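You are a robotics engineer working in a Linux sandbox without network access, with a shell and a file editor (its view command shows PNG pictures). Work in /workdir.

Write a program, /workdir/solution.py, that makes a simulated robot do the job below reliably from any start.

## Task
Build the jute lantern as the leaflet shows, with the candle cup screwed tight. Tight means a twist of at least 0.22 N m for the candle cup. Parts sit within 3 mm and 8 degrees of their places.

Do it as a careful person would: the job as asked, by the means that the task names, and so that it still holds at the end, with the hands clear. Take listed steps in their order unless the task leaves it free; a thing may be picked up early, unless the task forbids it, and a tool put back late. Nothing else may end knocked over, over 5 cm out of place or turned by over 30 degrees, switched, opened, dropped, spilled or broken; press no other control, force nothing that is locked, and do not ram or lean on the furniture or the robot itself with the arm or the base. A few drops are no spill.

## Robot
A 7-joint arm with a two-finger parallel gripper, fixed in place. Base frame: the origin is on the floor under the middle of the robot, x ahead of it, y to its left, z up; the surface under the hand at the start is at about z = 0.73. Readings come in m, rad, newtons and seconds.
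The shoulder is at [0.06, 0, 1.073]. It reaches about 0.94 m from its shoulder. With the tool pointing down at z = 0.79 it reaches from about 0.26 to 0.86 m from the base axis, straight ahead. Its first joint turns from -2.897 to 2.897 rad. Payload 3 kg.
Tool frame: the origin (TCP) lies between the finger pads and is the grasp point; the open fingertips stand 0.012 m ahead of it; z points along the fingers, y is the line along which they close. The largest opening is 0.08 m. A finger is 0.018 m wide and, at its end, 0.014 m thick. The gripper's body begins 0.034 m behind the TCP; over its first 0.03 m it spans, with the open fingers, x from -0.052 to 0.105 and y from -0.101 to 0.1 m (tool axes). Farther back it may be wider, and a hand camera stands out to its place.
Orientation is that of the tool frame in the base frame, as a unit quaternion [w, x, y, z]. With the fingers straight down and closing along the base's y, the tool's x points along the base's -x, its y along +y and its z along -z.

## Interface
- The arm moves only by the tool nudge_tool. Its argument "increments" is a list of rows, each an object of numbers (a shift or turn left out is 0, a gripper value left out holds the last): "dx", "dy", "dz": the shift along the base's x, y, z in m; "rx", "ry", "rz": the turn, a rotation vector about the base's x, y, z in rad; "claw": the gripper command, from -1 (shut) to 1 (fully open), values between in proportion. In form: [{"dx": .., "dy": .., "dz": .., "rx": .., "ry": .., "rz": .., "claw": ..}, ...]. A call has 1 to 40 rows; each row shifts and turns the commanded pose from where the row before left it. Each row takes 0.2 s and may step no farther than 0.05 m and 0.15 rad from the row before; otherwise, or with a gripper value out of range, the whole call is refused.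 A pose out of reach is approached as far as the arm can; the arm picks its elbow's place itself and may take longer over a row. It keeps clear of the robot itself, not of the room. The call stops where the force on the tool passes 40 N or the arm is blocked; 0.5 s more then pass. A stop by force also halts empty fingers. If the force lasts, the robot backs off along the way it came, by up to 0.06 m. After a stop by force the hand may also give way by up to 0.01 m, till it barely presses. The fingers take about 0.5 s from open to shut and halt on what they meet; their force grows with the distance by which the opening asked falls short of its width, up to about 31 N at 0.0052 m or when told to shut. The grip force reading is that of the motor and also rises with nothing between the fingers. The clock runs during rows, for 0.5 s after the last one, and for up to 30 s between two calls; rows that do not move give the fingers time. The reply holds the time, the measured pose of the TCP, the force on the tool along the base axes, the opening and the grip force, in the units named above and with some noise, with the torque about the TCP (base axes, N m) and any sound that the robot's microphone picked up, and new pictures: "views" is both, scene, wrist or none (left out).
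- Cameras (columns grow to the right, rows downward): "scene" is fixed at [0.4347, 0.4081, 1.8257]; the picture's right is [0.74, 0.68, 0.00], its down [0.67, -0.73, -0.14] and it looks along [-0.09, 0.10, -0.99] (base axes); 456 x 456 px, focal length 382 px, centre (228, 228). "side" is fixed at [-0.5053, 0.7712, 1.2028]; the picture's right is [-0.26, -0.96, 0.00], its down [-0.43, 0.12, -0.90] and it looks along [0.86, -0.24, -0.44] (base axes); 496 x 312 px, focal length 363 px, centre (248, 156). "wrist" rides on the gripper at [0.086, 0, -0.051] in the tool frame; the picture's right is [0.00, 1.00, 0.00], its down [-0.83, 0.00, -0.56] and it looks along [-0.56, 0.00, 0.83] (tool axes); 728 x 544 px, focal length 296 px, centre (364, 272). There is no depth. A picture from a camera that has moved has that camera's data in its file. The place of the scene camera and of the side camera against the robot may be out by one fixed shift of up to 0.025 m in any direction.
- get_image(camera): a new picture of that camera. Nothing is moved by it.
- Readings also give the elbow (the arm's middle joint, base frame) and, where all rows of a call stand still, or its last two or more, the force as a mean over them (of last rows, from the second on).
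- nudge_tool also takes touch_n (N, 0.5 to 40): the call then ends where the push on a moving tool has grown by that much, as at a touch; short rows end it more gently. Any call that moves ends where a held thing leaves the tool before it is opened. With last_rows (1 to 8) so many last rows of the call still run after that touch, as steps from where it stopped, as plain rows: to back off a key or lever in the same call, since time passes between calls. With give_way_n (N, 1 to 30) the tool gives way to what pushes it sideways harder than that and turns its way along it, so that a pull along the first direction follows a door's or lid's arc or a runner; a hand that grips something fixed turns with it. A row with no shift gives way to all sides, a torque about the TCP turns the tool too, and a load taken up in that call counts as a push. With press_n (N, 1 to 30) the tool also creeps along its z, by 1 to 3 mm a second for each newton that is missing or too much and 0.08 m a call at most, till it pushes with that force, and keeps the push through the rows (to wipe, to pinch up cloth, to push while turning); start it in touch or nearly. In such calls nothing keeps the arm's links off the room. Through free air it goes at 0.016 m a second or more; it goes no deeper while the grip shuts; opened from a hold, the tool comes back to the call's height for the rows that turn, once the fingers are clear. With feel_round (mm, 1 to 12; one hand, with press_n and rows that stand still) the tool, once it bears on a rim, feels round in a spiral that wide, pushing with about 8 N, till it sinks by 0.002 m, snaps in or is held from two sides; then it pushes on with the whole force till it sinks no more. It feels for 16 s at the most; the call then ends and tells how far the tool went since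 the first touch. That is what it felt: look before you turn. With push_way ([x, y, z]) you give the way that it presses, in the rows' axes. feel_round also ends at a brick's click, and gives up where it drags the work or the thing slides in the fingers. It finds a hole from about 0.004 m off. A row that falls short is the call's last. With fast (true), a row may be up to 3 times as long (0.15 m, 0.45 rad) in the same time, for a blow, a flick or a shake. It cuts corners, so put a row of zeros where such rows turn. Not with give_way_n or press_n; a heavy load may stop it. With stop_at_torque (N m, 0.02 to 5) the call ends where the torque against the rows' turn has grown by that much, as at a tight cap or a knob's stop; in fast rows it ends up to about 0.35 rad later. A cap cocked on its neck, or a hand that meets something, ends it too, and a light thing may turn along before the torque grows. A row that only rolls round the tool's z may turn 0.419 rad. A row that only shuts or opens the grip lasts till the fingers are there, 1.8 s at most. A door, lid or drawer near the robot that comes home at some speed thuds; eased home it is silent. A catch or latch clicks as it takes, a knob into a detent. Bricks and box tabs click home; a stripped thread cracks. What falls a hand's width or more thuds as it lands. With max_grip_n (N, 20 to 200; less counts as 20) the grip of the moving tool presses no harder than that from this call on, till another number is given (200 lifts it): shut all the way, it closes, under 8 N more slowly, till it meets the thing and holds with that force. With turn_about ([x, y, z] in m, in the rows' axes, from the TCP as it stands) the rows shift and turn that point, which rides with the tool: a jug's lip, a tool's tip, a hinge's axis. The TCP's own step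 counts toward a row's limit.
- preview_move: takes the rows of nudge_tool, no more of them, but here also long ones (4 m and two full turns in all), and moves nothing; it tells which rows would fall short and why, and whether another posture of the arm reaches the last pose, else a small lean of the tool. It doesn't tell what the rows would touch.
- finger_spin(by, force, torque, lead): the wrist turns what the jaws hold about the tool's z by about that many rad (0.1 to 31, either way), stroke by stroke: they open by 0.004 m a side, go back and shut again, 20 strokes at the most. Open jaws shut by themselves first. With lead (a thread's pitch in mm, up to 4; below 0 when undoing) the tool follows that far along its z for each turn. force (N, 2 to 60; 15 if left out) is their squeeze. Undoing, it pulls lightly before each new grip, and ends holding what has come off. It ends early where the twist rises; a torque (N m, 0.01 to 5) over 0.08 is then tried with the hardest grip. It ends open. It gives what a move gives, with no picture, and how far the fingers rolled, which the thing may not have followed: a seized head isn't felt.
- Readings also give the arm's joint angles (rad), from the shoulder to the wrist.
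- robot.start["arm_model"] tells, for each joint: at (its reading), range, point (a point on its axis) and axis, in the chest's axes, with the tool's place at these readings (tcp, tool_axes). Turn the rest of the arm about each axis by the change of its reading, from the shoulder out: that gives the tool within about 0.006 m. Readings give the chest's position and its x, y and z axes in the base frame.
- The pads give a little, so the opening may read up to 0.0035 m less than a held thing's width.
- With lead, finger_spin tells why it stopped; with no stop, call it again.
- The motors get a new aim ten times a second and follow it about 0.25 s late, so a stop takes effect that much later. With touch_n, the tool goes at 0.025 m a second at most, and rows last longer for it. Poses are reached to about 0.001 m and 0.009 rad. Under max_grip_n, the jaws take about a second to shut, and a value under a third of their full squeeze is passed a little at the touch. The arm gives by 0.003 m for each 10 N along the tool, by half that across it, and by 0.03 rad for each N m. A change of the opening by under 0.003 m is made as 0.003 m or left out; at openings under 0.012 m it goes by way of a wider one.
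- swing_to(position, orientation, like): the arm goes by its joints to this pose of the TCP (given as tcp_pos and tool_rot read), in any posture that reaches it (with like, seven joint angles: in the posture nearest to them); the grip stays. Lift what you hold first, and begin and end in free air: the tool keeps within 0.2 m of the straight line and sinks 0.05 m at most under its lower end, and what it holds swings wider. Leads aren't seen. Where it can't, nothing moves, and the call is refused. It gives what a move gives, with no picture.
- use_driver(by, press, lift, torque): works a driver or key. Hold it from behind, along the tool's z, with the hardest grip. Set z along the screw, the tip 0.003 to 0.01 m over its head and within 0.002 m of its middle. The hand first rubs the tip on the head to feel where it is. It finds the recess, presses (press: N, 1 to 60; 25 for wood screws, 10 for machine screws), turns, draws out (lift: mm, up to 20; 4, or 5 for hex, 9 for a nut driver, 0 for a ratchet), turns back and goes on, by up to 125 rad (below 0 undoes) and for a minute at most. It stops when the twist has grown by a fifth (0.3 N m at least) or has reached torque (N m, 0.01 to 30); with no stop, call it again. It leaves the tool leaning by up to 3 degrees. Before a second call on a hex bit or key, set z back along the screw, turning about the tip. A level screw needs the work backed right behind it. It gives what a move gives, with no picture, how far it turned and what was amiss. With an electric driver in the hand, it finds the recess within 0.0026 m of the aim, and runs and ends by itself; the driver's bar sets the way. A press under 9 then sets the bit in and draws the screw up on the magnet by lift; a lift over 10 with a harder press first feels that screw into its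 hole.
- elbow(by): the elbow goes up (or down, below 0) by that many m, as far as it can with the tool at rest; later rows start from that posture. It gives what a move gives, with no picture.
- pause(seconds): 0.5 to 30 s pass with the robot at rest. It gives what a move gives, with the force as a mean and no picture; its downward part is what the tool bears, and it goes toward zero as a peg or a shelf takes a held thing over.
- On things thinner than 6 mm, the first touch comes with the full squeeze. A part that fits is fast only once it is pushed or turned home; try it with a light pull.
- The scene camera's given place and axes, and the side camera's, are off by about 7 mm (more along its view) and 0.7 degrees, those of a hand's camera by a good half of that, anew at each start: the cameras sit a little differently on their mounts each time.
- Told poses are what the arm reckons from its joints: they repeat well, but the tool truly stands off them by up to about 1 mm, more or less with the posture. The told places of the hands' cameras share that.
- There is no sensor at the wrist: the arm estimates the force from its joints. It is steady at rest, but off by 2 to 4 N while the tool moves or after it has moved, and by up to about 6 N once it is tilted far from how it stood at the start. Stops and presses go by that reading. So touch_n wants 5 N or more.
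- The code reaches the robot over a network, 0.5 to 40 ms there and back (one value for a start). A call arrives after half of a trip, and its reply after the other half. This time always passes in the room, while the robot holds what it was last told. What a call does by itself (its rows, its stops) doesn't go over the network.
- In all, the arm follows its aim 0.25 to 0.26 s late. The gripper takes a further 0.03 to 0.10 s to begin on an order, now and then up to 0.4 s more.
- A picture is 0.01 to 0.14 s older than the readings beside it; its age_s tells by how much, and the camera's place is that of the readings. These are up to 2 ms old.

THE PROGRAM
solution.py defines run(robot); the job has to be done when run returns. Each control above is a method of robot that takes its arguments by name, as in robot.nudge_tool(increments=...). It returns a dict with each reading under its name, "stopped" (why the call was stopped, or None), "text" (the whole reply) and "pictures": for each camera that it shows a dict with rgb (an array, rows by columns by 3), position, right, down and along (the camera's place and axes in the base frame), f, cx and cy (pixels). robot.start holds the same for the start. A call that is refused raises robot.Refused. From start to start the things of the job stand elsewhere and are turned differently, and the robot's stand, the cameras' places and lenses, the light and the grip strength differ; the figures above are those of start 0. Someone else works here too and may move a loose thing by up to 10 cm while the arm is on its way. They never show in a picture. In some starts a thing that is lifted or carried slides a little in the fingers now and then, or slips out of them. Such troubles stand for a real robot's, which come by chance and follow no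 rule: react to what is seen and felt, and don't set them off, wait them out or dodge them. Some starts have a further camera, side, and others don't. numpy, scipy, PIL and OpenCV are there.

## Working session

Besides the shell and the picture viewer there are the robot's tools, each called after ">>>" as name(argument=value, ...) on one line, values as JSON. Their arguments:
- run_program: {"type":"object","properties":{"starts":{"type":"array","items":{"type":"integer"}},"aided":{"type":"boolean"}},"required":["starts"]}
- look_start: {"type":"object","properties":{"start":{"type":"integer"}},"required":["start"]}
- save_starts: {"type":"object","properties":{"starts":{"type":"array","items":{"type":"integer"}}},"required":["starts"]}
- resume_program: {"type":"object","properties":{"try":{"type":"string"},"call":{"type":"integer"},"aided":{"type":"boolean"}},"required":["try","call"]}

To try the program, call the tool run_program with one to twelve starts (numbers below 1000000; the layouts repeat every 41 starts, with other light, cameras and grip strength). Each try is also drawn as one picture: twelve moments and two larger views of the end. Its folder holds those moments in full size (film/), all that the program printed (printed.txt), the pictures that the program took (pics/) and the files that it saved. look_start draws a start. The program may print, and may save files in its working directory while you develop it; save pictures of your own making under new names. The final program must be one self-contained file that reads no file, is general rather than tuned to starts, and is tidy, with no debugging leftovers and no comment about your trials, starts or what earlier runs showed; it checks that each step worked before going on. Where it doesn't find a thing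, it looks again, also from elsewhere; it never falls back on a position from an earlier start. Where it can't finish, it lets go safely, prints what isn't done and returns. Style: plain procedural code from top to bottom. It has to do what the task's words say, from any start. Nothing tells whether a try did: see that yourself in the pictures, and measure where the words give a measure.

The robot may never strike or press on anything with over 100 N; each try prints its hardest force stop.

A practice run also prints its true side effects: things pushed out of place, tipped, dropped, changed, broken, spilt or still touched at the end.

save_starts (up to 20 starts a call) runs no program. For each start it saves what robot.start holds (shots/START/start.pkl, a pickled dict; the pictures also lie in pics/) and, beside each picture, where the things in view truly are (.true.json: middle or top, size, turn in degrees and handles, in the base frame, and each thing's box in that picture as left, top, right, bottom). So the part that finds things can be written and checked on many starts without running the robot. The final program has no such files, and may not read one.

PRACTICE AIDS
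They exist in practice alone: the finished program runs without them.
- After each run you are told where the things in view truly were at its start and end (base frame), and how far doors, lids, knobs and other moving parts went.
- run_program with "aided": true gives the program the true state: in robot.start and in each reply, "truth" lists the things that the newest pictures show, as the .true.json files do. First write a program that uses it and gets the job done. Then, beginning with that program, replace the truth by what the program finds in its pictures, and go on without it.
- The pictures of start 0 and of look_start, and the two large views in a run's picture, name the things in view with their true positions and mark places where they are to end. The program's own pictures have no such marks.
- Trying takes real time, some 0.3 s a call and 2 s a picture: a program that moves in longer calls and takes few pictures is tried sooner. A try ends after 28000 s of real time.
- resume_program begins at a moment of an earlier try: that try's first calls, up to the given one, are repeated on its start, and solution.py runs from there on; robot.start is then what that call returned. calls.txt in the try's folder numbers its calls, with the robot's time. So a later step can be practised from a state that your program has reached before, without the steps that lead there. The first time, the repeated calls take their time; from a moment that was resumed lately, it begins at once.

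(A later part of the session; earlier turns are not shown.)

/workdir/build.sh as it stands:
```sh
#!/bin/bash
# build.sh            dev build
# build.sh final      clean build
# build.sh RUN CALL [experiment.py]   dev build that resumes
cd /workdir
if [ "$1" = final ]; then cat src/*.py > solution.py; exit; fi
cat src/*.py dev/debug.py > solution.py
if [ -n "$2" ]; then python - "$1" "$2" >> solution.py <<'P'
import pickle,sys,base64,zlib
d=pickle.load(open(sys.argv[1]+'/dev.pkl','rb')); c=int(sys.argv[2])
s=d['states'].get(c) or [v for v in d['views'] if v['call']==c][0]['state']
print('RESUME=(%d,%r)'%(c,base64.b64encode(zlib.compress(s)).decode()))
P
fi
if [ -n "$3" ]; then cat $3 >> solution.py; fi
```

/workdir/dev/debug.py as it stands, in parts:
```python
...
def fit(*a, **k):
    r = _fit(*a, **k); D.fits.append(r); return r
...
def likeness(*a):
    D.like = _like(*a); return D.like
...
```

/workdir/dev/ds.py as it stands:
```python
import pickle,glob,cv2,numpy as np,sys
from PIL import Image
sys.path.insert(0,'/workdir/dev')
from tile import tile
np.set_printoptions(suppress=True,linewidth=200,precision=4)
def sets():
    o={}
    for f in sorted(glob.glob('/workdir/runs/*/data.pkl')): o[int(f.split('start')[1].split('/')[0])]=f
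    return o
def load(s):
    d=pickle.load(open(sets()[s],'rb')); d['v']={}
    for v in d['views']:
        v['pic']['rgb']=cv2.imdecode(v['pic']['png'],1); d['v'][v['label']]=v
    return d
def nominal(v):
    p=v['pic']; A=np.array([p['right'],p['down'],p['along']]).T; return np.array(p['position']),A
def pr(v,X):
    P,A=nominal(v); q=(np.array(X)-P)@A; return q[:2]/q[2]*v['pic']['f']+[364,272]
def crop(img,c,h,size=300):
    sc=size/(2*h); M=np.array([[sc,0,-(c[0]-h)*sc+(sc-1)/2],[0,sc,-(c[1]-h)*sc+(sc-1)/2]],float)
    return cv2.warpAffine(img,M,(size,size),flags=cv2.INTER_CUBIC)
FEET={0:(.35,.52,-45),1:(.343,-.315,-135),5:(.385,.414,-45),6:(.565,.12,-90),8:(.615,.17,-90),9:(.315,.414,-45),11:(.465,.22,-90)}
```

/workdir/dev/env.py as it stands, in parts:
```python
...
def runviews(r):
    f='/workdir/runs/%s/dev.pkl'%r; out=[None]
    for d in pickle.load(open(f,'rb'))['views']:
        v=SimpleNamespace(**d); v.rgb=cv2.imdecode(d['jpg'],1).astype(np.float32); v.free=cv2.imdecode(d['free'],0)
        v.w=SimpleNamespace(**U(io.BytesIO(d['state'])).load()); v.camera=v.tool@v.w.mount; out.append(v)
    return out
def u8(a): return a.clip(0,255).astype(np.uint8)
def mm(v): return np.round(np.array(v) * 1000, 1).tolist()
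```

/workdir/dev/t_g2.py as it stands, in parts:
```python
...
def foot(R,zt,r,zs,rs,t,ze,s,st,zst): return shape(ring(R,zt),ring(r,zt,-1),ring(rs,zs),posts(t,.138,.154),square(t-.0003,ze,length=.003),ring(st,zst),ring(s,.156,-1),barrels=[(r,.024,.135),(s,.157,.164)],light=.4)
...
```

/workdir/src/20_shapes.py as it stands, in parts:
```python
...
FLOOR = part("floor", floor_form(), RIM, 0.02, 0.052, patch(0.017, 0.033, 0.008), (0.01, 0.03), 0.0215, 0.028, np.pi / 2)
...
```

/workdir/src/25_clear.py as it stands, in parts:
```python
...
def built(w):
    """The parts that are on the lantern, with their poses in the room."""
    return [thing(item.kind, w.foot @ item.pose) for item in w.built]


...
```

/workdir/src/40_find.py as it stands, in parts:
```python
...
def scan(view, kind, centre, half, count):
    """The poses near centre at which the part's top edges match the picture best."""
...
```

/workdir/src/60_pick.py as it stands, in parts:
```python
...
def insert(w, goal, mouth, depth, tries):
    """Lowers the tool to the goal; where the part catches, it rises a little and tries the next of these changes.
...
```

```bash
cd /workdir; cut -c1-200 runs/042_start12/log.txt; cat runs/042_start12/printed.txt
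```

```text
[278 v0] ===== 15 panel
[290 v4] rummage fallen panel 0.75@[622.3, 49.1, 733.4] lean 7 .
[290 v4] survey panel[622,49]75 roof[460,-171]58 panel[705,-85]27
[297 v6] examine fallen panel e=0.71 at [622.1, 47.5, 734.9] lean 7.9 err [0.1, -0.0, -0.6] yaw -90.0 pitch 0 open 0.080 wrist 0.4 room 3.5999999046325684
[303 v7] take e=0.50 bias [0.6, -0.0, -1.2] width 62.0 f 25.7 inhand [-24.8, 0.0, 13.3] j [-0.3  0.6  0.3  2.1 -0.6  0.6 -0.7]
[306 v7] carry_over [561.4, -10.4, 738.0] tool [561.7, -35.2, 751.3] z [-0.0012 -0.0007 -1.    ] room 20.0 strain 0.01
[307 v7]   stop  [0.5619, -0.035, 0.7505] [0.2, 0.2, -1.5] 0.062
[309 v7] set_down [561.4, -10.4, 738.0] F [0.7, 0.5, -1.1] j [-0.4  0.5  0.3  2.3 -0.4  0.4 -1.4]
[315 v9] examine laid panel e=0.73 at [563.4, -7.7, 737.7] lean 0.0 err [-0.6, 0.3, -0.8] yaw 89.6 pitch 40 open 0.080 wrist -2.3 room 12.0
[321 v10] take e=0.48 bias [1.5, 0.0, 0.3] width 61.6 f 26.4 inhand [12.4, -0.4, 31.5] j [-0.6  0.6  0.4  2.2  0.7  0.8  0.7]
[324 v10] carry_over [719.1, -202.9, 783.0] tool [703.1, -201.2, 812.8] z [ 0.7605 -0.0607 -0.6465] room 10.5 strain 0.01
[326 v10]   stop  [0.7035, -0.2008, 0.8139] [0.4, 1.0, -0.8] 0.0616
[326 v10] insert calls 2 off [0.4, 0.4, 3.1] F [0.4, 1.0, -0.8]
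[334 v12] examine panel e=0.48 at [714.8, -202.5, 738.2] lean 0.0 err [-1.2, 0.5, 0.2] yaw -0.1 pitch 0 open 0.023 wrist 1.0 room 20.0
[340 v13] take e=0.72 bias [0.0, -0.0, 0.3] width 4.8 f 43.1 inhand [0.3, -0.6, 76.1] j [-0.8  0.8  0.6  1.6 -0.5  0.9 -1.5]
[346 v15] check_grip e=0.74 n=1 slide [0.0, -0.1, -0.0] twist [-0.3  0.1  0.2] err [-1.3, 0.4, -0.6] yaw -0.2
[346 v15] locate e=0.63 top [614.2, 169.9, 883.6] moved [0.5, -0.4, -0.7] yaw -11.1 lean [-0.02 -0.  ]
[350 v15]   stop  [0.606, 0.1286, 0.9459] [-0.8, -0.3, 2.1] 0.0048
[350 v15] insert calls 2 off [0.1, 0.7, 3.7] F [-0.8, -0.3, 2.1]
[354 v16] is_seated True panel views 1 like 0.99 e=0.71 off [-0.3, 2.2, 0.5] err [-0.0, -1.3, -0.9] yaw -0.1 t=743 real=172
[354 v16] ===== 16 roof
[359 v18] examine roof e=0.53 at [460.6, -171.8, 738.0] lean 0.0 err [-0.4, 0.2, 0.0] yaw -0.1 pitch 0 open 0.036 wrist -0.0 room 20.0
[365 v19] take e=0.53 bias [0.0, -0.1, -0.2] width 19.2 f 43.0 inhand [-0.1, -0.3, 32.1] j [-0.7  0.3  0.2  2.6 -0.2  0.3 -0.6]
[371 v21] check_grip e=0.57 n=1 slide [-0.1, 0.1, 0.1] twist [-0.3 -0.   0. ] err [-0.8, -0.0, -0.4] yaw -0.2
[371 v21] locate e=0.54 top [614.5, 170.0, 883.7] moved [0.3, 0.1, 0.1] yaw -10.7 lean [-0.03 -0.01]
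[375 v21] insert calls 2 off [0.8, -0.6, 2.2] F [-0.3, -0.3, 4.1]
[379 v22] is_seated True roof views 1 like 0.99 e=0.62 off [0.9, -0.7, 0.1] err [-1.5, 0.1, 0.2] yaw 0.3 t=780 real=212
```

```bash
cd /workdir; rm -rf src_old3; cp -r src src_old3; ./build.sh; python -c "import ast;ast.parse(open('solution.py').read())"; cat dev/sum.py
```

```text
import sys,glob,re
for d in sorted(glob.glob('/workdir/runs/%s*'%sys.argv[1])):
    L=open(d+'/log.txt').read().split('\n'); out=[]; step=''
    for l in L:
        if '=====' in l: step=l.split('=====')[1].split()[0]
        m=re.search(r'insert calls (\d+)',l)
        if m and int(m.group(1))>3: out.append('%s:%dhops'%(step,(int(m.group(1))-2)//2))
        if 'TROUBLE' in l and not re.search('in (take|draw_tight)',l) or 'in take' in l and ('fingers' in l): out.append('%s:%s T(%s)'%(step,l.split(']')[0][1:],l.split('TROUBLE in ')[1][:60]))
        if 'HEARD' in l: out.append('%s:%s %s'%(step,l.split(']')[0][1:],l.split('HEARD')[1][:25]))
        if 'check_grip' in l and 'n=1 ' not in l and 'TROUBLE' not in l: out.append('%s:%s'%(step,l.split('check_grip')[1].replace('  ',' ')))
        if 'passed its limit' in l: out.append(step+':40N')
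        if 'draw_tight' in l and 'TROUBLE' not in l: out.append(l.split('] ',1)[1][:28])
        if 'is_seated' in l and 'views 1' not in l: out.append(step+':'+l.split('is_seated')[1][:50])
        if 'Traceback' in l or 'Error' in l: out.append(l)
    print(d.split('/')[-1],'; '.join(out))
```

>>> run_program(starts=[41,47,52,54,58,60], aided=true)

```text
start 41: the program ran to its end; ended at 901 s after 485 calls; force stops 0; side effects: none; picture: runs/043_start41/film.png
truly, at the start (base frame, m): wound drum middle [0.239, 0.776, 0.749], turned 48.0 degrees; walnut disc middle [-0.041, 0.732, 0.743], turned -51.0 degrees; wound drum middle [0.028, 0.759, 0.749], turned 159.0 degrees; walnut disc middle [0.059, 0.654, 0.743], turned -139.0 degrees; wound drum middle [0.181, 0.723, 0.748], turned 85.0 degrees; walnut disc middle [0.122, 0.611, 0.743], turned -121.0 degrees; wound drum middle [0.211, 0.649, 0.747], turned -84.0 degrees; slotted lantern floor middle [0.441, 0.324, 0.748], turned 122.0 degrees; battery candle middle [0.66, 0.203, 0.764], turned 144.0 degrees; wound shade panel middle [0.548, 0.4, 0.783], turned -45.0 degrees; wound shade panel middle [0.583, 0.435, 0.783], turned -45.0 degrees; wound shade panel middle [0.647, 0.301, 0.783], turned -45.0 degrees; wound shade panel middle [0.682, 0.336, 0.783], turned -45.0 degrees; lantern roof middle [0.55, 0.111, 0.755], turned -45.0 degrees; candle cup middle [0.507, 0.237, 0.75], turned -12.0 degrees; shade board middle [0.537, 0.29, 0.739], turned -45.0 degrees
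truly, at the end (base frame, m): wound drum middle [0.35, 0.519, 0.765], turned -101.0 degrees; walnut disc middle [0.351, 0.519, 0.843], turned -87.0 degrees; wound drum middle [0.351, 0.519, 0.797], turned 82.0 degrees; walnut disc middle [0.35, 0.519, 0.781], turned 145.0 degrees; wound drum middle [0.35, 0.519, 0.828], turned 53.0 degrees; walnut disc middle [0.351, 0.519, 0.813], turned -131.0 degrees; wound drum middle [0.35, 0.52, 0.857], turned -97.0 degrees; slotted lantern floor middle [0.35, 0.519, 0.876], turned 121.0 degrees; battery candle middle [0.35, 0.52, 0.924], turned -162.0 degrees; wound shade panel middle [0.314, 0.497, 0.917], turned -59.0 degrees; wound shade panel middle [0.373, 0.483, 0.917], turned -149.0 degrees; wound shade panel middle [0.385, 0.54, 0.917], turned -59.0 degrees; wound shade panel middle [0.328, 0.556, 0.917], turned -149.0 degrees; lantern roof middle [0.351, 0.52, 0.97], turned 31.0 degrees; candle cup middle [0.35, 0.519, 0.898], turned -132.0 degrees; lantern foot middle [0.35, 0.519, 0.813], turned -56.0 degrees
The lantern is built.

start 47: the program ran to its end; ended at 882 s after 480 calls; force stops 0; side effects: none; picture: runs/043_start47/film.png
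truly, at the start (base frame, m): wound drum middle [0.517, 0.274, 0.749], turned -161.0 degrees; walnut disc middle [0.439, 0.544, 0.743], turned 25.0 degrees; wound drum middle [0.562, 0.478, 0.749], turned 146.0 degrees; walnut disc middle [0.433, 0.469, 0.743], turned 67.0 degrees; wound drum middle [0.633, 0.393, 0.748], turned 123.0 degrees; walnut disc middle [0.492, 0.468, 0.743], turned -21.0 degrees; wound drum middle [0.507, 0.382, 0.747], turned 46.0 degrees; slotted lantern floor middle [0.458, -0.097, 0.748], turned -1.0 degrees; battery candle middle [0.578, -0.16, 0.764], turned 107.0 degrees; wound shade panel middle [0.621, -0.072, 0.783], turned -91.0 degrees; wound shade panel middle [0.671, -0.073, 0.783], turned -91.0 degrees; wound shade panel middle [0.618, -0.212, 0.783], turned -91.0 degrees; wound shade panel middle [0.668, -0.213, 0.783], turned -91.0 degrees; lantern roof middle [0.519, -0.282, 0.756], turned -160.0 degrees; candle cup middle [0.551, -0.081, 0.75], turned 89.0 degrees; shade board middle [0.535, -0.141, 0.739], turned -91.0 degrees
truly, at the end (base frame, m): wound drum middle [0.565, 0.12, 0.765], turned 156.0 degrees; walnut disc middle [0.565, 0.121, 0.813], turned -38.0 degrees; wound drum middle [0.565, 0.12, 0.797], turned 81.0 degrees; walnut disc middle [0.566, 0.12, 0.843], turned 28.0 degrees; wound drum middle [0.565, 0.12, 0.828], turned 80.0 degrees; walnut disc middle [0.565, 0.121, 0.781], turned -20.0 degrees; wound drum middle [0.566, 0.12, 0.857], turned 8.0 degrees; slotted lantern floor middle [0.565, 0.12, 0.876], turned -16.0 degrees; battery candle middle [0.565, 0.12, 0.924], turned 1.0 degrees; wound shade panel middle [0.577, 0.161, 0.917], turned 164.0 degrees; wound shade panel middle [0.607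, 0.109, 0.917], turned -106.0 degrees; wound shade panel middle [0.554, 0.078, 0.917], turned 164.0 degrees; wound shade panel middle [0.524, 0.132, 0.917], turned -106.0 degrees; lantern roof middle [0.565, 0.12, 0.97], turned -105.0 degrees; candle cup middle [0.565, 0.12, 0.898], turned 3.0 degrees; lantern foot middle [0.565, 0.12, 0.813], turned -111.0 degrees
The lantern is built.

start 52: the program ran to its end; ended at 2138 s after 851 calls; force stops 0; side effects: none; picture: runs/043_start52/film.png
truly, at the start (base frame, m): wound drum middle [0.425, 0.375, 0.749], turned 41.0 degrees; walnut disc middle [0.345, 0.625, 0.743], turned -17.0 degrees; wound drum middle [0.46, 0.635, 0.749], turned 126.0 degrees; walnut disc middle [0.33, 0.541, 0.743], turned 141.0 degrees; wound drum middle [0.61, 0.603, 0.745], turned 76.0 degrees; walnut disc middle [0.43, 0.54, 0.743], turned 130.0 degrees; wound drum middle [0.42, 0.477, 0.747], turned 67.0 degrees; slotted lantern floor middle [0.316, -0.033, 0.748], turned 97.0 degrees; battery candle middle [0.48, -0.102, 0.764], turned 61.0 degrees; wound shade panel middle [0.514, 0.007, 0.783], turned -87.0 degrees; wound shade panel middle [0.564, 0.01, 0.783], turned -87.0 degrees; wound shade panel middle [0.523, -0.132, 0.783], turned -87.0 degrees; wound shade panel middle [0.573, -0.129, 0.783], turned -87.0 degrees; lantern roof middle [0.333, -0.192, 0.756], turned 97.0 degrees; candle cup middle [0.456, 0.029, 0.75], turned -7.0 degrees; lantern foot middle [0.465, 0.22, 0.813], turned -90.0 degrees
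truly, at the end (base frame, m): wound drum middle [0.465, 0.22, 0.765], turned 19.0 degrees; walnut disc middle [0.464, 0.22, 0.843], turned -40.0 degrees; wound drum middle [0.465, 0.22, 0.797], turned 108.0 degrees; walnut disc middle [0.464, 0.22, 0.813], turned 121.0 degrees; wound drum middle [0.464, 0.22, 0.828], turned -59.0 degrees; walnut disc middle [0.464, 0.22, 0.781], turned 108.0 degrees; wound drum middle [0.465, 0.22, 0.857], turned 26.0 degrees; slotted lantern floor middle [0.316, -0.033, 0.748], turned 97.0 degrees; battery candle middle [0.48, -0.102, 0.764], turned 61.0 degrees; wound shade panel middle [0.514, 0.007, 0.783], turned -87.0 degrees; wound shade panel middle [0.564, 0.01, 0.783], turned -87.0 degrees; wound shade panel middle [0.523, -0.132, 0.783], turned -87.0 degrees; wound shade panel middle [0.573, -0.129, 0.783], turned -87.0 degrees; lantern roof middle [0.333, -0.192, 0.756], turned 97.0 degrees; candle cup middle [0.456, 0.029, 0.75], turned -7.0 degrees; lantern foot middle [0.465, 0.22, 0.813], turned -90.0 degrees
Setback: the fingers did not close on the yellow drum.
Setback: the white drum slipped out of the fingers.
Setback: the fingers did not close on the floor.
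Setback: the fingers did not close on the floor.
Setback: the floor does not look right from close by.
Setback: the fingers did not close on the floor.
Setback: the fingers did not close on the floor.
Setback: the fingers did not close on the floor.
Setback: the floor does not look right from close by.
Setback: the fingers did not close on the floor.
Not done: fit the floor, put on the candle cup, tighten the candle cup, put in the candle, slot in the panel, slot in the panel, slot in the panel, slot in the panel, put on the roof.

start 54: the program ran to its end; ended at 1094 s after 577 calls; force stops 0; side effects: none; picture: runs/043_start54/film.png
truly, at the start (base frame, m): wound drum middle [0.356, 0.609, 0.749], turned 96.0 degrees; walnut disc middle [0.047, 0.63, 0.743], turned -45.0 degrees; wound drum middle [0.104, 0.733, 0.749], turned -105.0 degrees; walnut disc middle [0.097, 0.616, 0.743], turned -48.0 degrees; wound drum middle [0.204, 0.836, 0.748], turned -81.0 degrees; walnut disc middle [0.172, 0.664, 0.743], turned -49.0 degrees; wound drum middle [0.172, 0.548, 0.747], turned 102.0 degrees; slotted lantern floor middle [0.457, 0.207, 0.748], turned -42.0 degrees; battery candle middle [0.74, 0.177, 0.764], turned -152.0 degrees; wound shade panel middle [0.588, 0.338, 0.783], turned -42.0 degrees; wound shade panel middle [0.621, 0.376, 0.783], turned -42.0 degrees; wound shade panel middle [0.692, 0.245, 0.783], turned -42.0 degrees; wound shade panel middle [0.726, 0.282, 0.783], turned -42.0 degrees; lantern roof middle [0.567, 0.103, 0.756], turned -88.0 degrees; candle cup middle [0.531, 0.262, 0.75], turned 56.0 degrees; lantern foot middle [0.421, 0.449, 0.813], turned -45.0 degrees
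truly, at the end (base frame, m): wound drum middle [0.421, 0.45, 0.765], turned 83.0 degrees; walnut disc middle [0.421, 0.45, 0.813], turned -101.0 degrees; wound drum middle [0.421, 0.45, 0.797], turned -161.0 degrees; walnut disc middle [0.421, 0.45, 0.843], turned -105.0 degrees; wound drum middle [0.421, 0.449, 0.828], turned 135.0 degrees; walnut disc middle [0.421, 0.45, 0.781], turned -82.0 degrees; wound drum middle [0.422, 0.45, 0.857], turned 68.0 degrees; slotted lantern floor middle [0.421, 0.45, 0.876], turned -57.0 degrees; battery candle middle [0.422, 0.45, 0.924], turned -29.0 degrees; wound shade panel middle [0.385, 0.426, 0.917], turned -57.0 degrees; wound shade panel middle [0.445, 0.414, 0.917], turned -147.0 degrees; wound shade panel middle [0.455, 0.472, 0.917], turned -57.0 degrees; wound shade panel middle [0.398, 0.486, 0.917], turned -147.0 degrees; lantern roof middle [0.422, 0.45, 0.97], turned -57.0 degrees; candle cup middle [0.421, 0.45, 0.898], turned -50.0 degrees; lantern foot middle [0.421, 0.45, 0.813], turned -57.0 degrees
Setback: the panel does not go in.
The lantern is built.

start 58: the program ran to its end; ended at 1617 s after 704 calls; force stops 0; side effects: none; picture: runs/043_start58/film.png
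truly, at the start (base frame, m): wound drum middle [0.597, 0.4, 0.749], turned 63.0 degrees; walnut disc middle [0.335, 0.508, 0.743], turned -92.0 degrees; wound drum middle [0.398, 0.452, 0.749], turned -6.0 degrees; walnut disc middle [0.353, 0.56, 0.743], turned -47.0 degrees; wound drum middle [0.599, 0.506, 0.748], turned 14.0 degrees; walnut disc middle [0.451, 0.543, 0.743], turned -164.0 degrees; wound drum middle [0.398, 0.384, 0.747], turned -126.0 degrees; slotted lantern floor middle [0.311, -0.107, 0.748], turned -87.0 degrees; battery candle middle [0.458, -0.322, 0.764], turned -153.0 degrees; wound shade panel middle [0.496, -0.109, 0.783], turned -87.0 degrees; wound shade panel middle [0.546, -0.107, 0.783], turned -87.0 degrees; wound shade panel middle [0.502, -0.249, 0.783], turned -87.0 degrees; wound shade panel middle [0.552, -0.246, 0.783], turned -87.0 degrees; lantern roof middle [0.349, -0.317, 0.756], turned 0.0 degrees; candle cup middle [0.436, -0.089, 0.75], turned -165.0 degrees; lantern foot middle [0.465, 0.12, 0.813], turned -90.0 degrees
truly, at the end (base frame, m): wound drum middle [0.464, 0.12, 0.765], turned 31.0 degrees; walnut disc middle [0.464, 0.12, 0.813], turned -146.0 degrees; wound drum middle [0.464, 0.12, 0.797], turned -59.0 degrees; walnut disc middle [0.464, 0.119, 0.843], turned -101.0 degrees; wound drum middle [0.464, 0.12, 0.828], turned -17.0 degrees; walnut disc middle [0.465, 0.12, 0.781], turned 141.0 degrees; wound drum middle [0.464, 0.119, 0.857], turned -160.0 degrees; slotted lantern floor middle [0.464, 0.12, 0.876], turned -12.0 degrees; battery candle middle [0.464, 0.12, 0.924], turned -98.0 degrees; wound shade panel middle [0.455, 0.078, 0.917], turned 168.0 degrees; wound shade panel middle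 [0.422, 0.129, 0.917], turned -102.0 degrees; wound shade panel middle [0.474, 0.162, 0.917], turned 168.0 degrees; wound shade panel middle [0.504, 0.111, 0.917], turned -102.0 degrees; lantern roof middle [0.464, 0.121, 0.971], turned 78.0 degrees; candle cup middle [0.464, 0.12, 0.898], turned 133.0 degrees; lantern foot middle [0.464, 0.12, 0.813], turned -99.0 degrees
Setback: the yellow drum slipped out of the fingers.
Setback: the white drum does not look right from close by.
Setback: the hand has no room to take the white drum.
Setback: the white drum does not look right from close by.
The lantern is built.

start 60: the program ran to its end; ended at 811 s after 394 calls; force stops 0; side effects: none; picture: runs/043_start60/film.png
truly, at the start (base frame, m): wound drum middle [0.519, 0.349, 0.749], turned 67.0 degrees; walnut disc middle [0.371, 0.451, 0.743], turned -71.0 degrees; wound drum middle [0.435, 0.455, 0.749], turned -90.0 degrees; walnut disc middle [0.325, 0.365, 0.743], turned -90.0 degrees; wound drum middle [0.501, 0.485, 0.748], turned -5.0 degrees; walnut disc middle [0.455, 0.244, 0.743], turned -131.0 degrees; wound drum middle [0.42, 0.345, 0.747], turned -35.0 degrees; slotted lantern floor middle [0.338, -0.108, 0.748], turned -26.0 degrees; battery candle middle [0.43, -0.368, 0.764], turned 86.0 degrees; wound shade panel middle [0.521, -0.149, 0.783], turned -89.0 degrees; wound shade panel middle [0.571, -0.148, 0.783], turned -89.0 degrees; wound shade panel middle [0.524, -0.289, 0.783], turned -89.0 degrees; wound shade panel middle [0.574, -0.288, 0.783], turned -89.0 degrees; lantern roof middle [0.322, -0.284, 0.756], turned 104.0 degrees; candle cup middle [0.451, -0.16, 0.75], turned 91.0 degrees; lantern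 foot middle [0.465, 0.07, 0.813], turned -90.0 degrees
truly, at the end (base frame, m): wound drum middle [0.469, 0.083, 0.765], turned -108.0 degrees; walnut disc middle [0.468, 0.084, 0.843], turned 89.0 degrees; wound drum middle [0.469, 0.084, 0.797], turned 140.0 degrees; walnut disc middle [0.468, 0.083, 0.813], turned 94.0 degrees; wound drum middle [0.468, 0.084, 0.828], turned 179.0 degrees; walnut disc middle [0.468, 0.083, 0.781], turned 76.0 degrees; wound drum middle [0.468, 0.084, 0.857], turned 149.0 degrees; slotted lantern floor middle [0.468, 0.084, 0.876], turned -132.0 degrees; battery candle middle [0.43, -0.368, 0.764], turned 86.0 degrees; wound shade panel middle [0.521, -0.149, 0.783], turned -89.0 degrees; wound shade panel middle [0.571, -0.148, 0.783], turned -89.0 degrees; wound shade panel middle [0.524, -0.289, 0.783], turned -89.0 degrees; wound shade panel middle [0.574, -0.288, 0.783], turned -89.0 degrees; lantern roof middle [0.322, -0.284, 0.756], turned 104.0 degrees; candle cup middle [0.469, 0.083, 0.898], turned 171.0 degrees; lantern foot middle [0.469, 0.083, 0.813], turned 140.0 degrees
Setback: the lantern is not where it was.
Setback: the lantern is not where it was.
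Setback: the lantern is not where it was.
Setback: the lantern is not where it was.
Setback: the lantern is not where it was.
Setback: the lantern is not where it was.
Setback: the lantern is not where it was.
Setback: the lantern is not where it was.
Not done: tighten the candle cup, put in the candle, slot in the panel, slot in the panel, slot in the panel, slot in the panel, put on the roof.
```

```bash
cd /workdir; python dev/sum.py 043 | cut -c1-900; echo; grep -n "===== 8" runs/043_start52/log.txt | head -2; awk '/===== 8 floor/{c++} c>=1' runs/043_start52/log.txt | cut -c1-190 | head -42
```

```text
043_start41 1:4hops; 1:62 v17  thud; draw_tight True turned 11.5 ; 14: e=0.61 n=31 slide [-0.1, -0.0, 6.2] twist [0.1 0.1 0.1] err [1.5, -0.1, -0.3] yaw -0.2
043_start47 1:55 v17  thud; draw_tight True turned 12.2 
043_start52 5:156 v38 T(take the fingers did not close on the yellow drum last fit 0); 7:264 v66  thud; 7: False white drum views 3 like 0.16 e=0.19 off [-0; 8:351 v94 T(take the fingers did not close on the floor last fit 0.86); 8:401 v109 T(take the fingers did not close on the floor last fit 0.92); 8:472 v132 T(examine the floor does not look right from close by last fit); 8:550 v155 T(take the fingers did not close on the floor last fit 0.96); 8:629 v178 T(take the fingers did not close on the floor last fit 0.94); 8:704 v201 T(take the fingers did not close on the floor last fit 0.96); 8:771 v224 T(examine the floor does not look right from close by last fit); 8:849 v247 T(take the fingers did not close on the floor last fit 0.96)
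043_start54 1:1hops; 1:56 v17  thud; 5: e=0.54 n=31 slide [-2.0, -0.1, 1.3] twist [-0.4 -0.6 -0.2] err [0.5, -0.6, 1.9] yaw -0.0; 9:1hops; draw_tight True turned 11.6 ; 12: True panel views 2 like 0.99 e=0.38 off [-0.3, -0; 14:473 v108 T(insert the panel does not go in last fit 0.14)
043_start58 1:55 v17  thud; 5:151 v39 T(take the yellow drum slipped out of the fingers last fit 0.5); 7:266 v70 T(examine the white drum does not look right from close by las); 7:307 v83 T(examine the hand has no room to take the white drum last fit); 7:353 v98 T(examine the white drum does not look right from close by las); 7:10hops; draw_tight True turned 9.3 [; 14:1hops
043_start60 1:58 v17  thud; 6:1hops; 7:4hops; 10: False candle cup views 3 like 1.00 e=0.21 off [0.; 10:322 v79 T(locate the lantern is not where it was last fit 0.15); 10:332 v82 T(locate the lantern is not where it was last fit 0.15); 10:342 v85 T(locate the lantern is not where it was last fit 0.13); 10:352 v88 T(locate the lantern is not where it was last fit 0.13); 10:362 v91 T(locate the lantern is not where it was last fit 0.12); 10:372 v94 T(locate the lantern is not where it was last fit 0.13); 10:382 v97 T(locate the lantern is not where it was last fit 0.15); 10:392 v100 T(locate the lantern is not where it was last fit 0.13)

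69:[322 v84] ===== 8 floor
76:[356 v95] ===== 8 floor
[322 v84] ===== 8 floor
[339 v92] locate e=0.48 top [464.7, 220.4, 885.9] moved [0.1, 0.4, -0.7] yaw -0.0 lean [-0.06  0.13]
[339 v92] measure_tenon yaw 87.9 true -90.0
[345 v94] examine floor e=0.86 at [316.1, -33.6, 738.7] lean 0.0 err [0.1, -0.6, 0.7] yaw 0.0 pitch 0 open 0.036 wrist 0.1 room 20.0
[350 v94] grip to 0.0 width 0.0 f 20.9 F [-0.6, 0.3, -0.3]
[351 v94] TROUBLE in take the fingers did not close on the floor last fit 0.86
[356 v95] find_lantern_again [463.9, 220.7, 730.0]
[356 v95] ===== 8 floor
[373 v103] locate e=0.47 top [464.6, 220.2, 886.2] moved [0.7, -0.5, 0.2] yaw 87.9 lean [-0.02  0.1 ]
[373 v103] measure_tenon yaw 90.9 true -90.0
[377 v103] swing_to  None [0.4988, -0.1404, 1.0812] None [-0.4  -0.1   0.17  2.13 -0.2   1.4  -0.6 ]
[388 v106] swing_to  None [0.4265, 0.5872, 1.0811] None [ 1.2   0.32 -0.16  1.7  -0.26  0.9  -2.2 ]
[390 v107] survey floor[316,-33]37 roof[333,-191]77 cup[455,30]83 candle[479,-101]78 panel[522,-132]82 panel[572,-129]69 panel[563,13]49 panel[513,8]44
[395 v109] examine floor e=0.92 at [316.4, -33.4, 738.7] lean 0.0 err [0.4, -0.4, 0.7] yaw 0.0 pitch 0 open 0.036 wrist 0.1 room 20.0
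[400 v109] grip to 0.0 width 0.0 f 23.6 F [-0.4, -1.2, 0.1]
[401 v109] TROUBLE in take the fingers did not close on the floor last fit 0.92
[406 v110] find_lantern_again [464.0, 220.7, 730.0]
[406 v110] ===== 8 floor
[423 v118] locate e=0.50 top [464.7, 220.3, 886.2] moved [0.7, -0.4, 0.2] yaw 90.9 lean [0.03 0.06]
[423 v118] measure_tenon yaw 89.6 true -90.0
[427 v118] swing_to  None [0.4985, -0.1408, 1.0798] None [-0.4  -0.11  0.17  2.14 -0.19  1.38 -0.61]
[438 v121] swing_to  None [0.4275, 0.5864, 1.081] None [ 1.2   0.32 -0.16  1.69 -0.26  0.92 -2.19]
[455 v126] swing_to  None [0.5185, -0.0702, 1.0812] None [-0.15 -0.41  0.02  2.58 -0.14  0.65 -2.78]
[466 v130] rummage floor 0.28@[326.4, -199.3, 737.1] lean 1 .
[466 v130] survey roof[315,-33]34 cup[455,29]81 candle[479,-102]77 panel[522,-132]81 panel[513,7]78 panel[572,-129]71 panel[563,12]70
[472 v132] TROUBLE in examine the floor does not look right from close by last fit 0.19
[472 v132] TROUBLE in take the floor does not look right from close by last fit 0.19
[478 v133] find_lantern_again [463.9, 220.7, 730.0]
[478 v133] ===== 8 floor
[495 v141] locate e=0.49 top [464.7, 220.3, 886.2] moved [0.9, -0.4, 0.2] yaw 89.6 lean [-0.   0.1]
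[495 v141] measure_tenon yaw 86.5 true -90.0
[508 v144] swing_to  None [0.4272, 0.5865, 1.0811] None [ 1.2   0.32 -0.16  1.7  -0.26  0.91 -2.19]
[525 v149] swing_to  None [0.5175, -0.0711, 1.0806] None [-0.15 -0.41  0.02  2.58 -0.14  0.65 -2.78]
[536 v153] rummage floor 0.34@[305.2, -35.3, 740.3] lean 3 .
[536 v153] survey roof[332,-191]74 cup[455,29]81 candle[479,-102]75 panel[522,-132]81 panel[572,-129]73 panel[322,-81]43 panel[362,-41]41
[542 v155] examine floor e=0.96 at [316.1, -33.6, 738.6] lean 0.0 err [0.1, -0.6, 0.6] yaw 0.1 pitch 29 open 0.036 wrist 1.6 room 3.5
[549 v155] grip to 0.0 width 0.0 f 23.4 F [0.6, -1.3, -0.8]
[550 v155] TROUBLE in take the fingers did not close on the floor last fit 0.96
[555 v156] find_lantern_again [464.1, 220.7, 730.0]
[555 v156] ===== 8 floor
[572 v164] locate e=0.47 top [464.5, 220.2, 886.3] moved [0.5, -0.5, 0.3] yaw 86.5 lean [0.03 0.06]
[572 v164] measure_tenon yaw 89.8 true -90.0
```

```bash
cd /workdir; awk '/===== 8 floor/{c++} c>=1' runs/043_start60/log.txt | cut -c1-190 | head -60
```

```text
[231 v54] ===== 8 floor
[247 v62] locate e=0.44 top [465.3, 69.6, 885.7] moved [0.2, 0.2, -1.0] yaw -0.0 lean [-0.05  0.03]
[247 v62] measure_tenon yaw -1.4 true -90.0
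[253 v64] examine floor e=0.87 at [338.4, -109.2, 738.5] lean 0.0 err [0.4, -1.2, 0.5] yaw 0.1 pitch 0 open 0.036 wrist -0.1 room 20.0
[259 v65] take e=0.83 bias [0.2, -0.2, -0.3] width 27.5 f 33.8 inhand [0.3, 0.1, 21.6] j [-0.4  0.1 -0.   3.  -0.1  0.  -0.6]
[265 v67] check_grip e=0.75 n=1 slide [0.1, -0.1, 2.1] twist [0.1 0.1 3.9] err [0.3, -0.6, 0.0] yaw -0.2
[269 v67]   stop  [0.4653, 0.0699, 0.8895] [0.6, -0.3, 2.6] 0.0273
[269 v67] insert calls 2 off [-0.2, -0.0, 2.1] F [0.6, -0.3, 2.6]
[273 v68] is_seated True floor views 1 like 1.00 e=0.89 off [-0.1, -0.2, 0.3] err [0.2, -0.4, 0.7] yaw -0.4 t=448 real=585
[273 v68] ===== 9 candle cup
[278 v70] examine candle cup e=0.80 at [451.0, -161.2, 739.2] lean 0.0 err [-0.0, -1.2, 1.2] yaw 0.0 pitch 0 open 0.060 wrist -0.4 room 12.600000381469727
[284 v71] take e=0.82 bias [-0.5, -0.0, 0.7] width 43.6 f 34.0 inhand [-0.7, -0.1, 19.1] j [-0.8  0.3  0.3  2.6 -0.4  0.2 -0.1]
[290 v73] check_grip e=0.74 n=1 slide [-0.1, 0.1, 0.1] twist [0.1 0.1 0. ] err [-0.4, -0.5, 1.4] yaw -0.0
[290 v73] locate e=0.86 top [465.2, 69.2, 886.1] moved [-0.1, -0.4, 0.3] yaw -1.5 lean [-0.09 -0.02]
[294 v73]   stop  [0.4644, 0.0686, 0.9101] [1.4, -0.6, -3.0] 0.0436
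[294 v73] insert calls 2 off [-0.6, 0.1, 4.4] F [1.4, -0.6, -3.0]
[298 v74] is_seated True candle cup views 1 like 1.00 e=0.79 off [-0.1, 0.1, 0.0] err [0.2, -0.8, 0.6] yaw -0.0 t=484 real=635
[298 v74] ===== 10 candle cup
[300 v75] locate e=0.85 top [464.7, 69.2, 886.2] moved [-0.5, 0.0, 0.2] yaw -1.5 lean [-0.08 -0.05]
[302 v75] finger_spin {'by': 6.3, 'force': 20, 'torque': 0.3, 'lead': 1.0} None [0.465, 0.0698, 0.9068] 6.301 [-0.96 -0.25  1.19  2.67  0.42  0.6   2.06]
[304 v75] finger_spin {'by': 6.3, 'force': 20, 'torque': 0.3, 'lead': 1.0} None [0.4646, 0.0697, 0.9057] 6.301 [-0.92 -0.22  1.14  2.67  0.37  0.6  -0.4 ]
[306 v75] finger_spin {'by': 6.3, 'force': 20, 'torque': 0.3, 'lead': 1.0} None [0.4647, 0.0689, 0.9066] 6.301 [-0.94 -0.24  1.17  2.67  0.4   0.6   2.08]
[308 v75] finger_spin {'by': 6.3, 'force': 20, 'torque': 0.3, 'lead': 1.0} None [0.4645, 0.0697, 0.9064] 6.301 [-0.92 -0.22  1.15  2.67  0.37  0.6  -0.39]
[310 v75] finger_spin {'by': 6.3, 'force': 20, 'torque': 0.3, 'lead': 1.0} None [0.4633, 0.0701, 0.9071] 6.301 [-0.88 -0.23  1.11  2.68  0.38  0.59  2.06]
[312 v75] finger_spin {'by': 6.3, 'force': 20, 'torque': 0.3, 'lead': 1.0} the twist at the wrist rose to the torque asked for [0.4645, 0.079, 0.9098] 0.96 [-0.34 -0.12  0.55  2.67  0.15  0.
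[320 v78] is_seated False candle cup views 3 like 1.00 e=0.21 off [0.3, -0.0, 1.5] err [-4.3, -13.8, 0.2] yaw 0.0 t=677 real=1323
[322 v79] TROUBLE in locate the lantern is not where it was last fit 0.15
[329 v81] find_lantern_again [464.8, 69.0, 730.2]
[329 v81] ===== 10 candle cup
[332 v82] TROUBLE in locate the lantern is not where it was last fit 0.15
[339 v84] find_lantern_again [464.8, 69.0, 730.2]
[339 v84] ===== 10 candle cup
[342 v85] TROUBLE in locate the lantern is not where it was last fit 0.13
[349 v87] find_lantern_again [464.8, 69.0, 730.2]
[349 v87] ===== 10 candle cup
[352 v88] TROUBLE in locate the lantern is not where it was last fit 0.13
[359 v90] find_lantern_again [464.8, 69.0, 730.2]
[359 v90] ===== 10 candle cup
[362 v91] TROUBLE in locate the lantern is not where it was last fit 0.12
[369 v93] find_lantern_again [464.8, 69.0, 730.2]
[369 v93] ===== 10 candle cup
[372 v94] TROUBLE in locate the lantern is not where it was last fit 0.13
[379 v96] find_lantern_again [464.8, 69.0, 730.2]
[379 v96] ===== 10 candle cup
[382 v97] TROUBLE in locate the lantern is not where it was last fit 0.15
[389 v99] find_lantern_again [464.8, 69.0, 730.2]
[389 v99] ===== 10 candle cup
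[392 v100] TROUBLE in locate the lantern is not where it was last fit 0.13
```

```bash
cd /workdir; sed -n '343,352p' runs/043_start52/calls.txt | cut -c1-330; ls runs | grep start11; for r in $(ls runs | grep 'start11$'); do grep -h -A1 "examine floor" runs/$r/log.txt 2>/dev/null | cut -c1-200; done; grep -h -A1 "examine floor" runs/043_start58/log.txt | cut -c1-200; sed -n '544,551p' runs/043_start52/calls.txt | cut -c1-300;
```

```text
343 678.7 s nudge_tool
344 680.2 s nudge_tool
345 681.0 s nudge_tool
346 682.2 s nudge_tool
347 689.4 s nudge_tool
348 697.9 s nudge_tool
349 700.5 s nudge_tool
350 701.8 s nudge_tool
351 703.1 s nudge_tool
352 704.4 s nudge_tool
019_start11
031_start11
[251 v64] examine floor e=0.82 at [316.5, -33.7, 738.1] lean 0.0 err [0.5, -0.7, 0.1] yaw -0.1 pitch 0 open 0.036 wrist 0.2 room 20.0
[257 v65] pick e=0.78 bias [0.2, 0.1, -0.3] width 27.4 f 36.9 inhand [0.1, -0.1, 22.2] j [-2.  -0.2  2.3  3.   1.4  0.2 -2. ]
[464 v127] examine floor e=0.84 at [310.0, -107.1, 738.6] lean 0.0 err [-1.0, -0.1, 0.6] yaw -0.4 pitch 0 open 0.036 wrist -0.3 room 20.0
[470 v128] take e=0.74 bias [-0.4, -0.2, 0.0] width 27.0 f 27.9 inhand [-0.2, 0.3, 20.9] j [-2.2 -0.3  2.2  2.9  1.4  0.2 -1.5]
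544 1216.2 s nudge_tool
545 1224.1 s nudge_tool
546 1232.6 s nudge_tool
547 1241.2 s nudge_tool
548 1249.1 s nudge_tool
549 1250.4 s nudge_tool
550 1251.8 s nudge_tool
551 1253.1 s nudge_tool
```

```bash
cd /workdir; python - <<'P'
import sys; sys.path.insert(0,'/workdir/dev')
from env import *
V=runviews('043_start52')
ims=[cv2.resize(u8(V[i].rgb),(520,390)) for i in (93,94,104,105,106,155)]
Image.fromarray(np.vstack([np.hstack(ims[:3]),np.hstack(ims[3:])])).save('v/a.png')
for i in (93,94,155): print(V[i].tool.round(3))
P
```

```text
[[-0.617 -0.787 -0.001  0.341]
 [-0.787  0.617  0.003  0.008]
 [-0.002  0.003 -1.     0.852]
 [ 0.     0.     0.     1.   ]]
[[-0.617 -0.787 -0.001  0.341]
 [-0.787  0.617  0.003  0.007]
 [-0.002  0.003 -1.     0.85 ]
 [ 0.     0.     0.     1.   ]]
[[ 0.839 -0.414  0.354  0.35 ]
 [-0.343 -0.906 -0.247  0.091]
 [ 0.423  0.085 -0.902  0.954]
 [ 0.     0.     0.     1.   ]]
```

View /workdir/v/a.png

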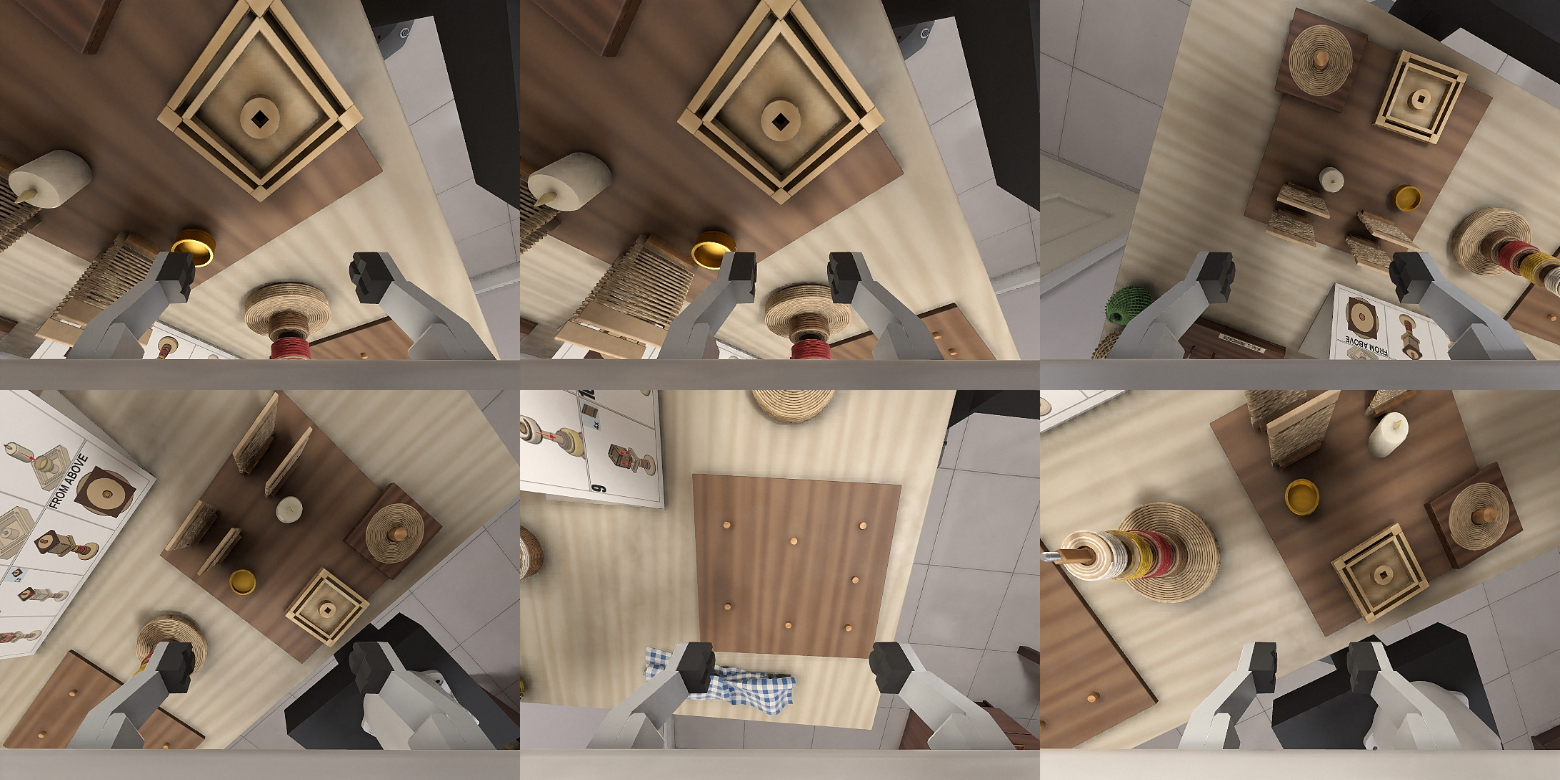

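```bash
cd /workdir; for d in runs/03[0-3]_* runs/043*; do [ -f $d/log.txt ] && echo "$(basename $d) $(grep finger_spin $d/log.txt | python -c "
import sys,re
L=sys.stdin.read().strip().split('\n')
if L[0]:
    r=[re.search(r'\] ([-\d.]+) \[(.*)\]$',l) for l in L]
    print('%.1f'%sum(float(m.group(1)) for m in r), 'j3', [m.group(2).split()[2] for m in r][::4], 'tcp', [re.search(r'(\[0\.\d+, -?0\.\d+, 0\.\d+\])',l).group(1) for l in L[-2:]])
") $(grep -h -A2 'twist at the wrist' $d/log.txt | grep locate | head -1 | grep -o 'moved.*yaw [-0-9.]*') <- $(grep -B9 finger_spin $d/log.txt | grep locate | head -1 | grep -o 'yaw [-0-9.]*')"; done; sed -n '300,313p' runs/043_start60/calls.txt | grep spin; grep "finger_spin" runs/043_start60/log.txt | tail -1
```

```text
030_start0 26.3 j3 ['0.59', '0.39'] tcp ['[0.3499, 0.5192, 0.9058]', '[0.3499, 0.5199, 0.9078]'] moved [0.1, -0.4, 0.5] yaw 47.7 <- yaw 48.4
030_start10 25.6 j3 ['-0.07', '0.17'] tcp ['[0.5154, 0.2198, 0.907]', '[0.515, 0.2194, 0.9075]'] moved [-0.7, 0.0, 0.5] yaw 3.2 <- yaw 4.2
030_start4 25.9 j3 ['0.28', '0.18'] tcp ['[0.5145, 0.1697, 0.9057]', '[0.5147, 0.1698, 0.9069]'] moved [0.0, -0.1, 0.6] yaw -0.3 <- yaw 0.1
030_start6 25.9 j3 ['0.26', '0.2'] tcp ['[0.5652, 0.1199, 0.9073]', '[0.5648, 0.1201, 0.9078]'] moved [-0.3, -1.9, 0.5] yaw 87.0 <- yaw 87.9
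030_start8 25.9 j3 ['0.46', '0.28'] tcp ['[0.6147, 0.1707, 0.9053]', '[0.6148, 0.171, 0.906]'] moved [-0.4, -0.3, 0.6] yaw 88.8 <- yaw 88.1
030_start9 26.1 j3 ['0.38', '0.54'] tcp ['[0.3142, 0.4131, 0.9056]', '[0.3152, 0.4129, 0.9062]'] moved [0.0, -0.2, 0.1] yaw 43.7 <- yaw 43.8
031_start11 25.6 j3 ['0.47', '0.3'] tcp ['[0.4647, 0.2198, 0.9065]', '[0.464, 0.2193, 0.9078]'] moved [0.3, 0.1, -0.0] yaw 0.5 <- yaw 0.6
031_start12 26.0 j3 ['0.38', '0.28'] tcp ['[0.6147, 0.1707, 0.9064]', '[0.6143, 0.1697, 0.9076]'] moved [0.2, -0.1, 0.1] yaw -3.3 <- yaw -1.6
031_start13 26.3 j3 ['0.55', '0.47'] tcp ['[0.4212, 0.4491, 0.9084]', '[0.4209, 0.4486, 0.9091]'] moved [0.3, 0.0, 0.2] yaw 41.5 <- yaw 42.2
031_start14 26.0 j3 ['0.24', '0.45'] tcp ['[0.3498, 0.3783, 0.906]', '[0.3497, 0.3781, 0.9074]'] moved [0.3, 0.1, 0.5] yaw 44.4 <- yaw 45.0
031_start15 26.0 j3 ['0.45', '0.24'] tcp ['[0.6148, 0.1198, 0.9066]', '[0.6153, 0.1206, 0.9078]'] moved [0.3, 0.1, 0.4] yaw 88.1 <- yaw 89.0
031_start16 26.1 j3 ['0.1', '0.11'] tcp ['[0.5646, 0.0694, 0.906]', '[0.5641, 0.0691, 0.907]'] moved [-0.2, -0.9, 0.3] yaw 89.5 <- yaw 90.0
031_start17 25.6 j3 ['0.12', '0.13'] tcp ['[0.4646, 0.1194, 0.9047]', '[0.4647, 0.1191, 0.9063]'] moved [-0.2, -0.2, 0.5] yaw 88.0 <- yaw 88.9
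031_start18 25.9 j3 ['0.55', '0.54'] tcp ['[0.3851, 0.4143, 0.9066]', '[0.3852, 0.4142, 0.9076]'] moved [-0.2, 0.2, 0.1] yaw 43.9 <- yaw 44.3
032_start1   <- 
032_start12   <- 
032_start2   <- 
032_start3   <- 
032_start5   <- 
032_start7   <- 
033_start1 24.5 j3 ['-0.3'] tcp ['[0.343, -0.3153, 0.9058]', '[0.3428, -0.3148, 0.9053]'] moved [-0.3, 0.4, 0.0] yaw 36.4 <- yaw 44.8
033_start12 24.7 j3 ['0.34'] tcp ['[0.6139, 0.1702, 0.904]', '[0.6138, 0.1704, 0.9051]'] moved [0.2, 0.1, -0.2] yaw -5.7 <- yaw -1.7
033_start15 24.7 j3 ['0.44'] tcp ['[0.615, 0.1201, 0.9063]', '[0.6151, 0.1204, 0.9053]'] moved [-0.2, -0.0, 0.3] yaw 5.2 <- yaw 5.6
033_start2 24.5 j3 ['0.08'] tcp ['[0.2791, 0.4485, 0.9059]', '[0.2791, 0.4487, 0.9051]'] moved [-0.2, -0.4, -0.3] yaw 50.0 <- yaw 45.8
033_start5 24.5 j3 ['0.42'] tcp ['[0.3853, 0.4137, 0.9067]', '[0.3849, 0.4135, 0.9074]'] moved [0.2, 0.6, -0.3] yaw 36.7 <- yaw 44.7
033_start8 24.7 j3 ['0.5'] tcp ['[0.6152, 0.1706, 0.9041]', '[0.6159, 0.1705, 0.9054]'] moved [-0.3, -0.4, 0.1] yaw -9.7 <- yaw -5.6
043_start41 27.1 j3 ['0.64', '0.4'] tcp ['[0.351, 0.5195, 0.9055]', '[0.3515, 0.5194, 0.9062]'] moved [0.5, -0.0, 0.2] yaw 40.0 <- yaw 42.7
043_start47 26.0 j3 ['0.2', '0.19'] tcp ['[0.5645, 0.1196, 0.9068]', '[0.5646, 0.1201, 0.9068]'] moved [0.4, -0.0, 0.3] yaw 93.7 <- yaw 86.4
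043_start52   <- 
043_start54 26.3 j3 ['0.39', '0.45'] tcp ['[0.4216, 0.4482, 0.9079]', '[0.4215, 0.448, 0.9078]'] moved [-0.1, 0.1, 0.4] yaw 44.5 <- yaw 44.5
043_start58 26.0 j3 ['0.09', '0.09'] tcp ['[0.4649, 0.1197, 0.9073]', '[0.4645, 0.1196, 0.9078]'] moved [0.1, -0.2, 0.3] yaw 86.8 <- yaw 87.3
043_start60 32.5 j3 ['1.19', '1.11'] tcp ['[0.4633, 0.0701, 0.9071]', '[0.4645, 0.079, 0.9098]']  <- yaw -1.5
302 507.8 s finger_spin
304 548.2 s finger_spin
306 570.3 s finger_spin
308 610.4 s finger_spin
310 642.5 s finger_spin
312 667.1 s finger_spin
[312 v75] finger_spin {'by': 6.3, 'force': 20, 'torque': 0.3, 'lead': 1.0} the twist at the wrist rose to the torque asked for [0.4645, 0.079, 0.9098] 0.96 [-0.34 -0.12  0.55  2.67  0.15  0.59 -0.66]
```

```bash
cd /workdir; python - <<'P'
import sys; sys.path.insert(0,'/workdir/dev')
from env import *
V=runviews('043_start60')
ims=[cv2.resize(u8(V[i].rgb),(520,390)) for i in (75,76,80)]
Image.fromarray(np.hstack(ims)).save('v/a.png')
for i in (80,81):
    v=V[i]; w=v.w; known=w.foot@w.built[7].pose
    for p in scan(v,FLOOR,known[:3,3],0.12,5):
        q,e=fit([v],FLOOR.form,p,[0.003,0.003,0.001,0.03,0.03,0.05],(2,1.5,1)); print(i,mm(q[:3,3]),round(e,2),likeness(w,v,FLOOR,q).round(2))
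P
```

```text
80 [468.7, 83.0, 866.8] 0.8 0.0
80 [469.5, 66.8, 866.6] 0.28 0.0
80 [452.7, 82.1, 866.4] 0.26 0.0
80 [410.7, 19.1, 866.3] 0.16 0.12
80 [532.4, 24.8, 866.4] 0.19 0.04
81 [468.9, 83.2, 866.7] 0.8 0.0
81 [469.5, 67.1, 866.1] 0.28 0.0
81 [410.3, 19.5, 866.6] 0.17 0.06
81 [527.4, 146.6, 866.3] 0.16 0.29
81 [533.0, 25.1, 866.4] 0.17 0.04
```

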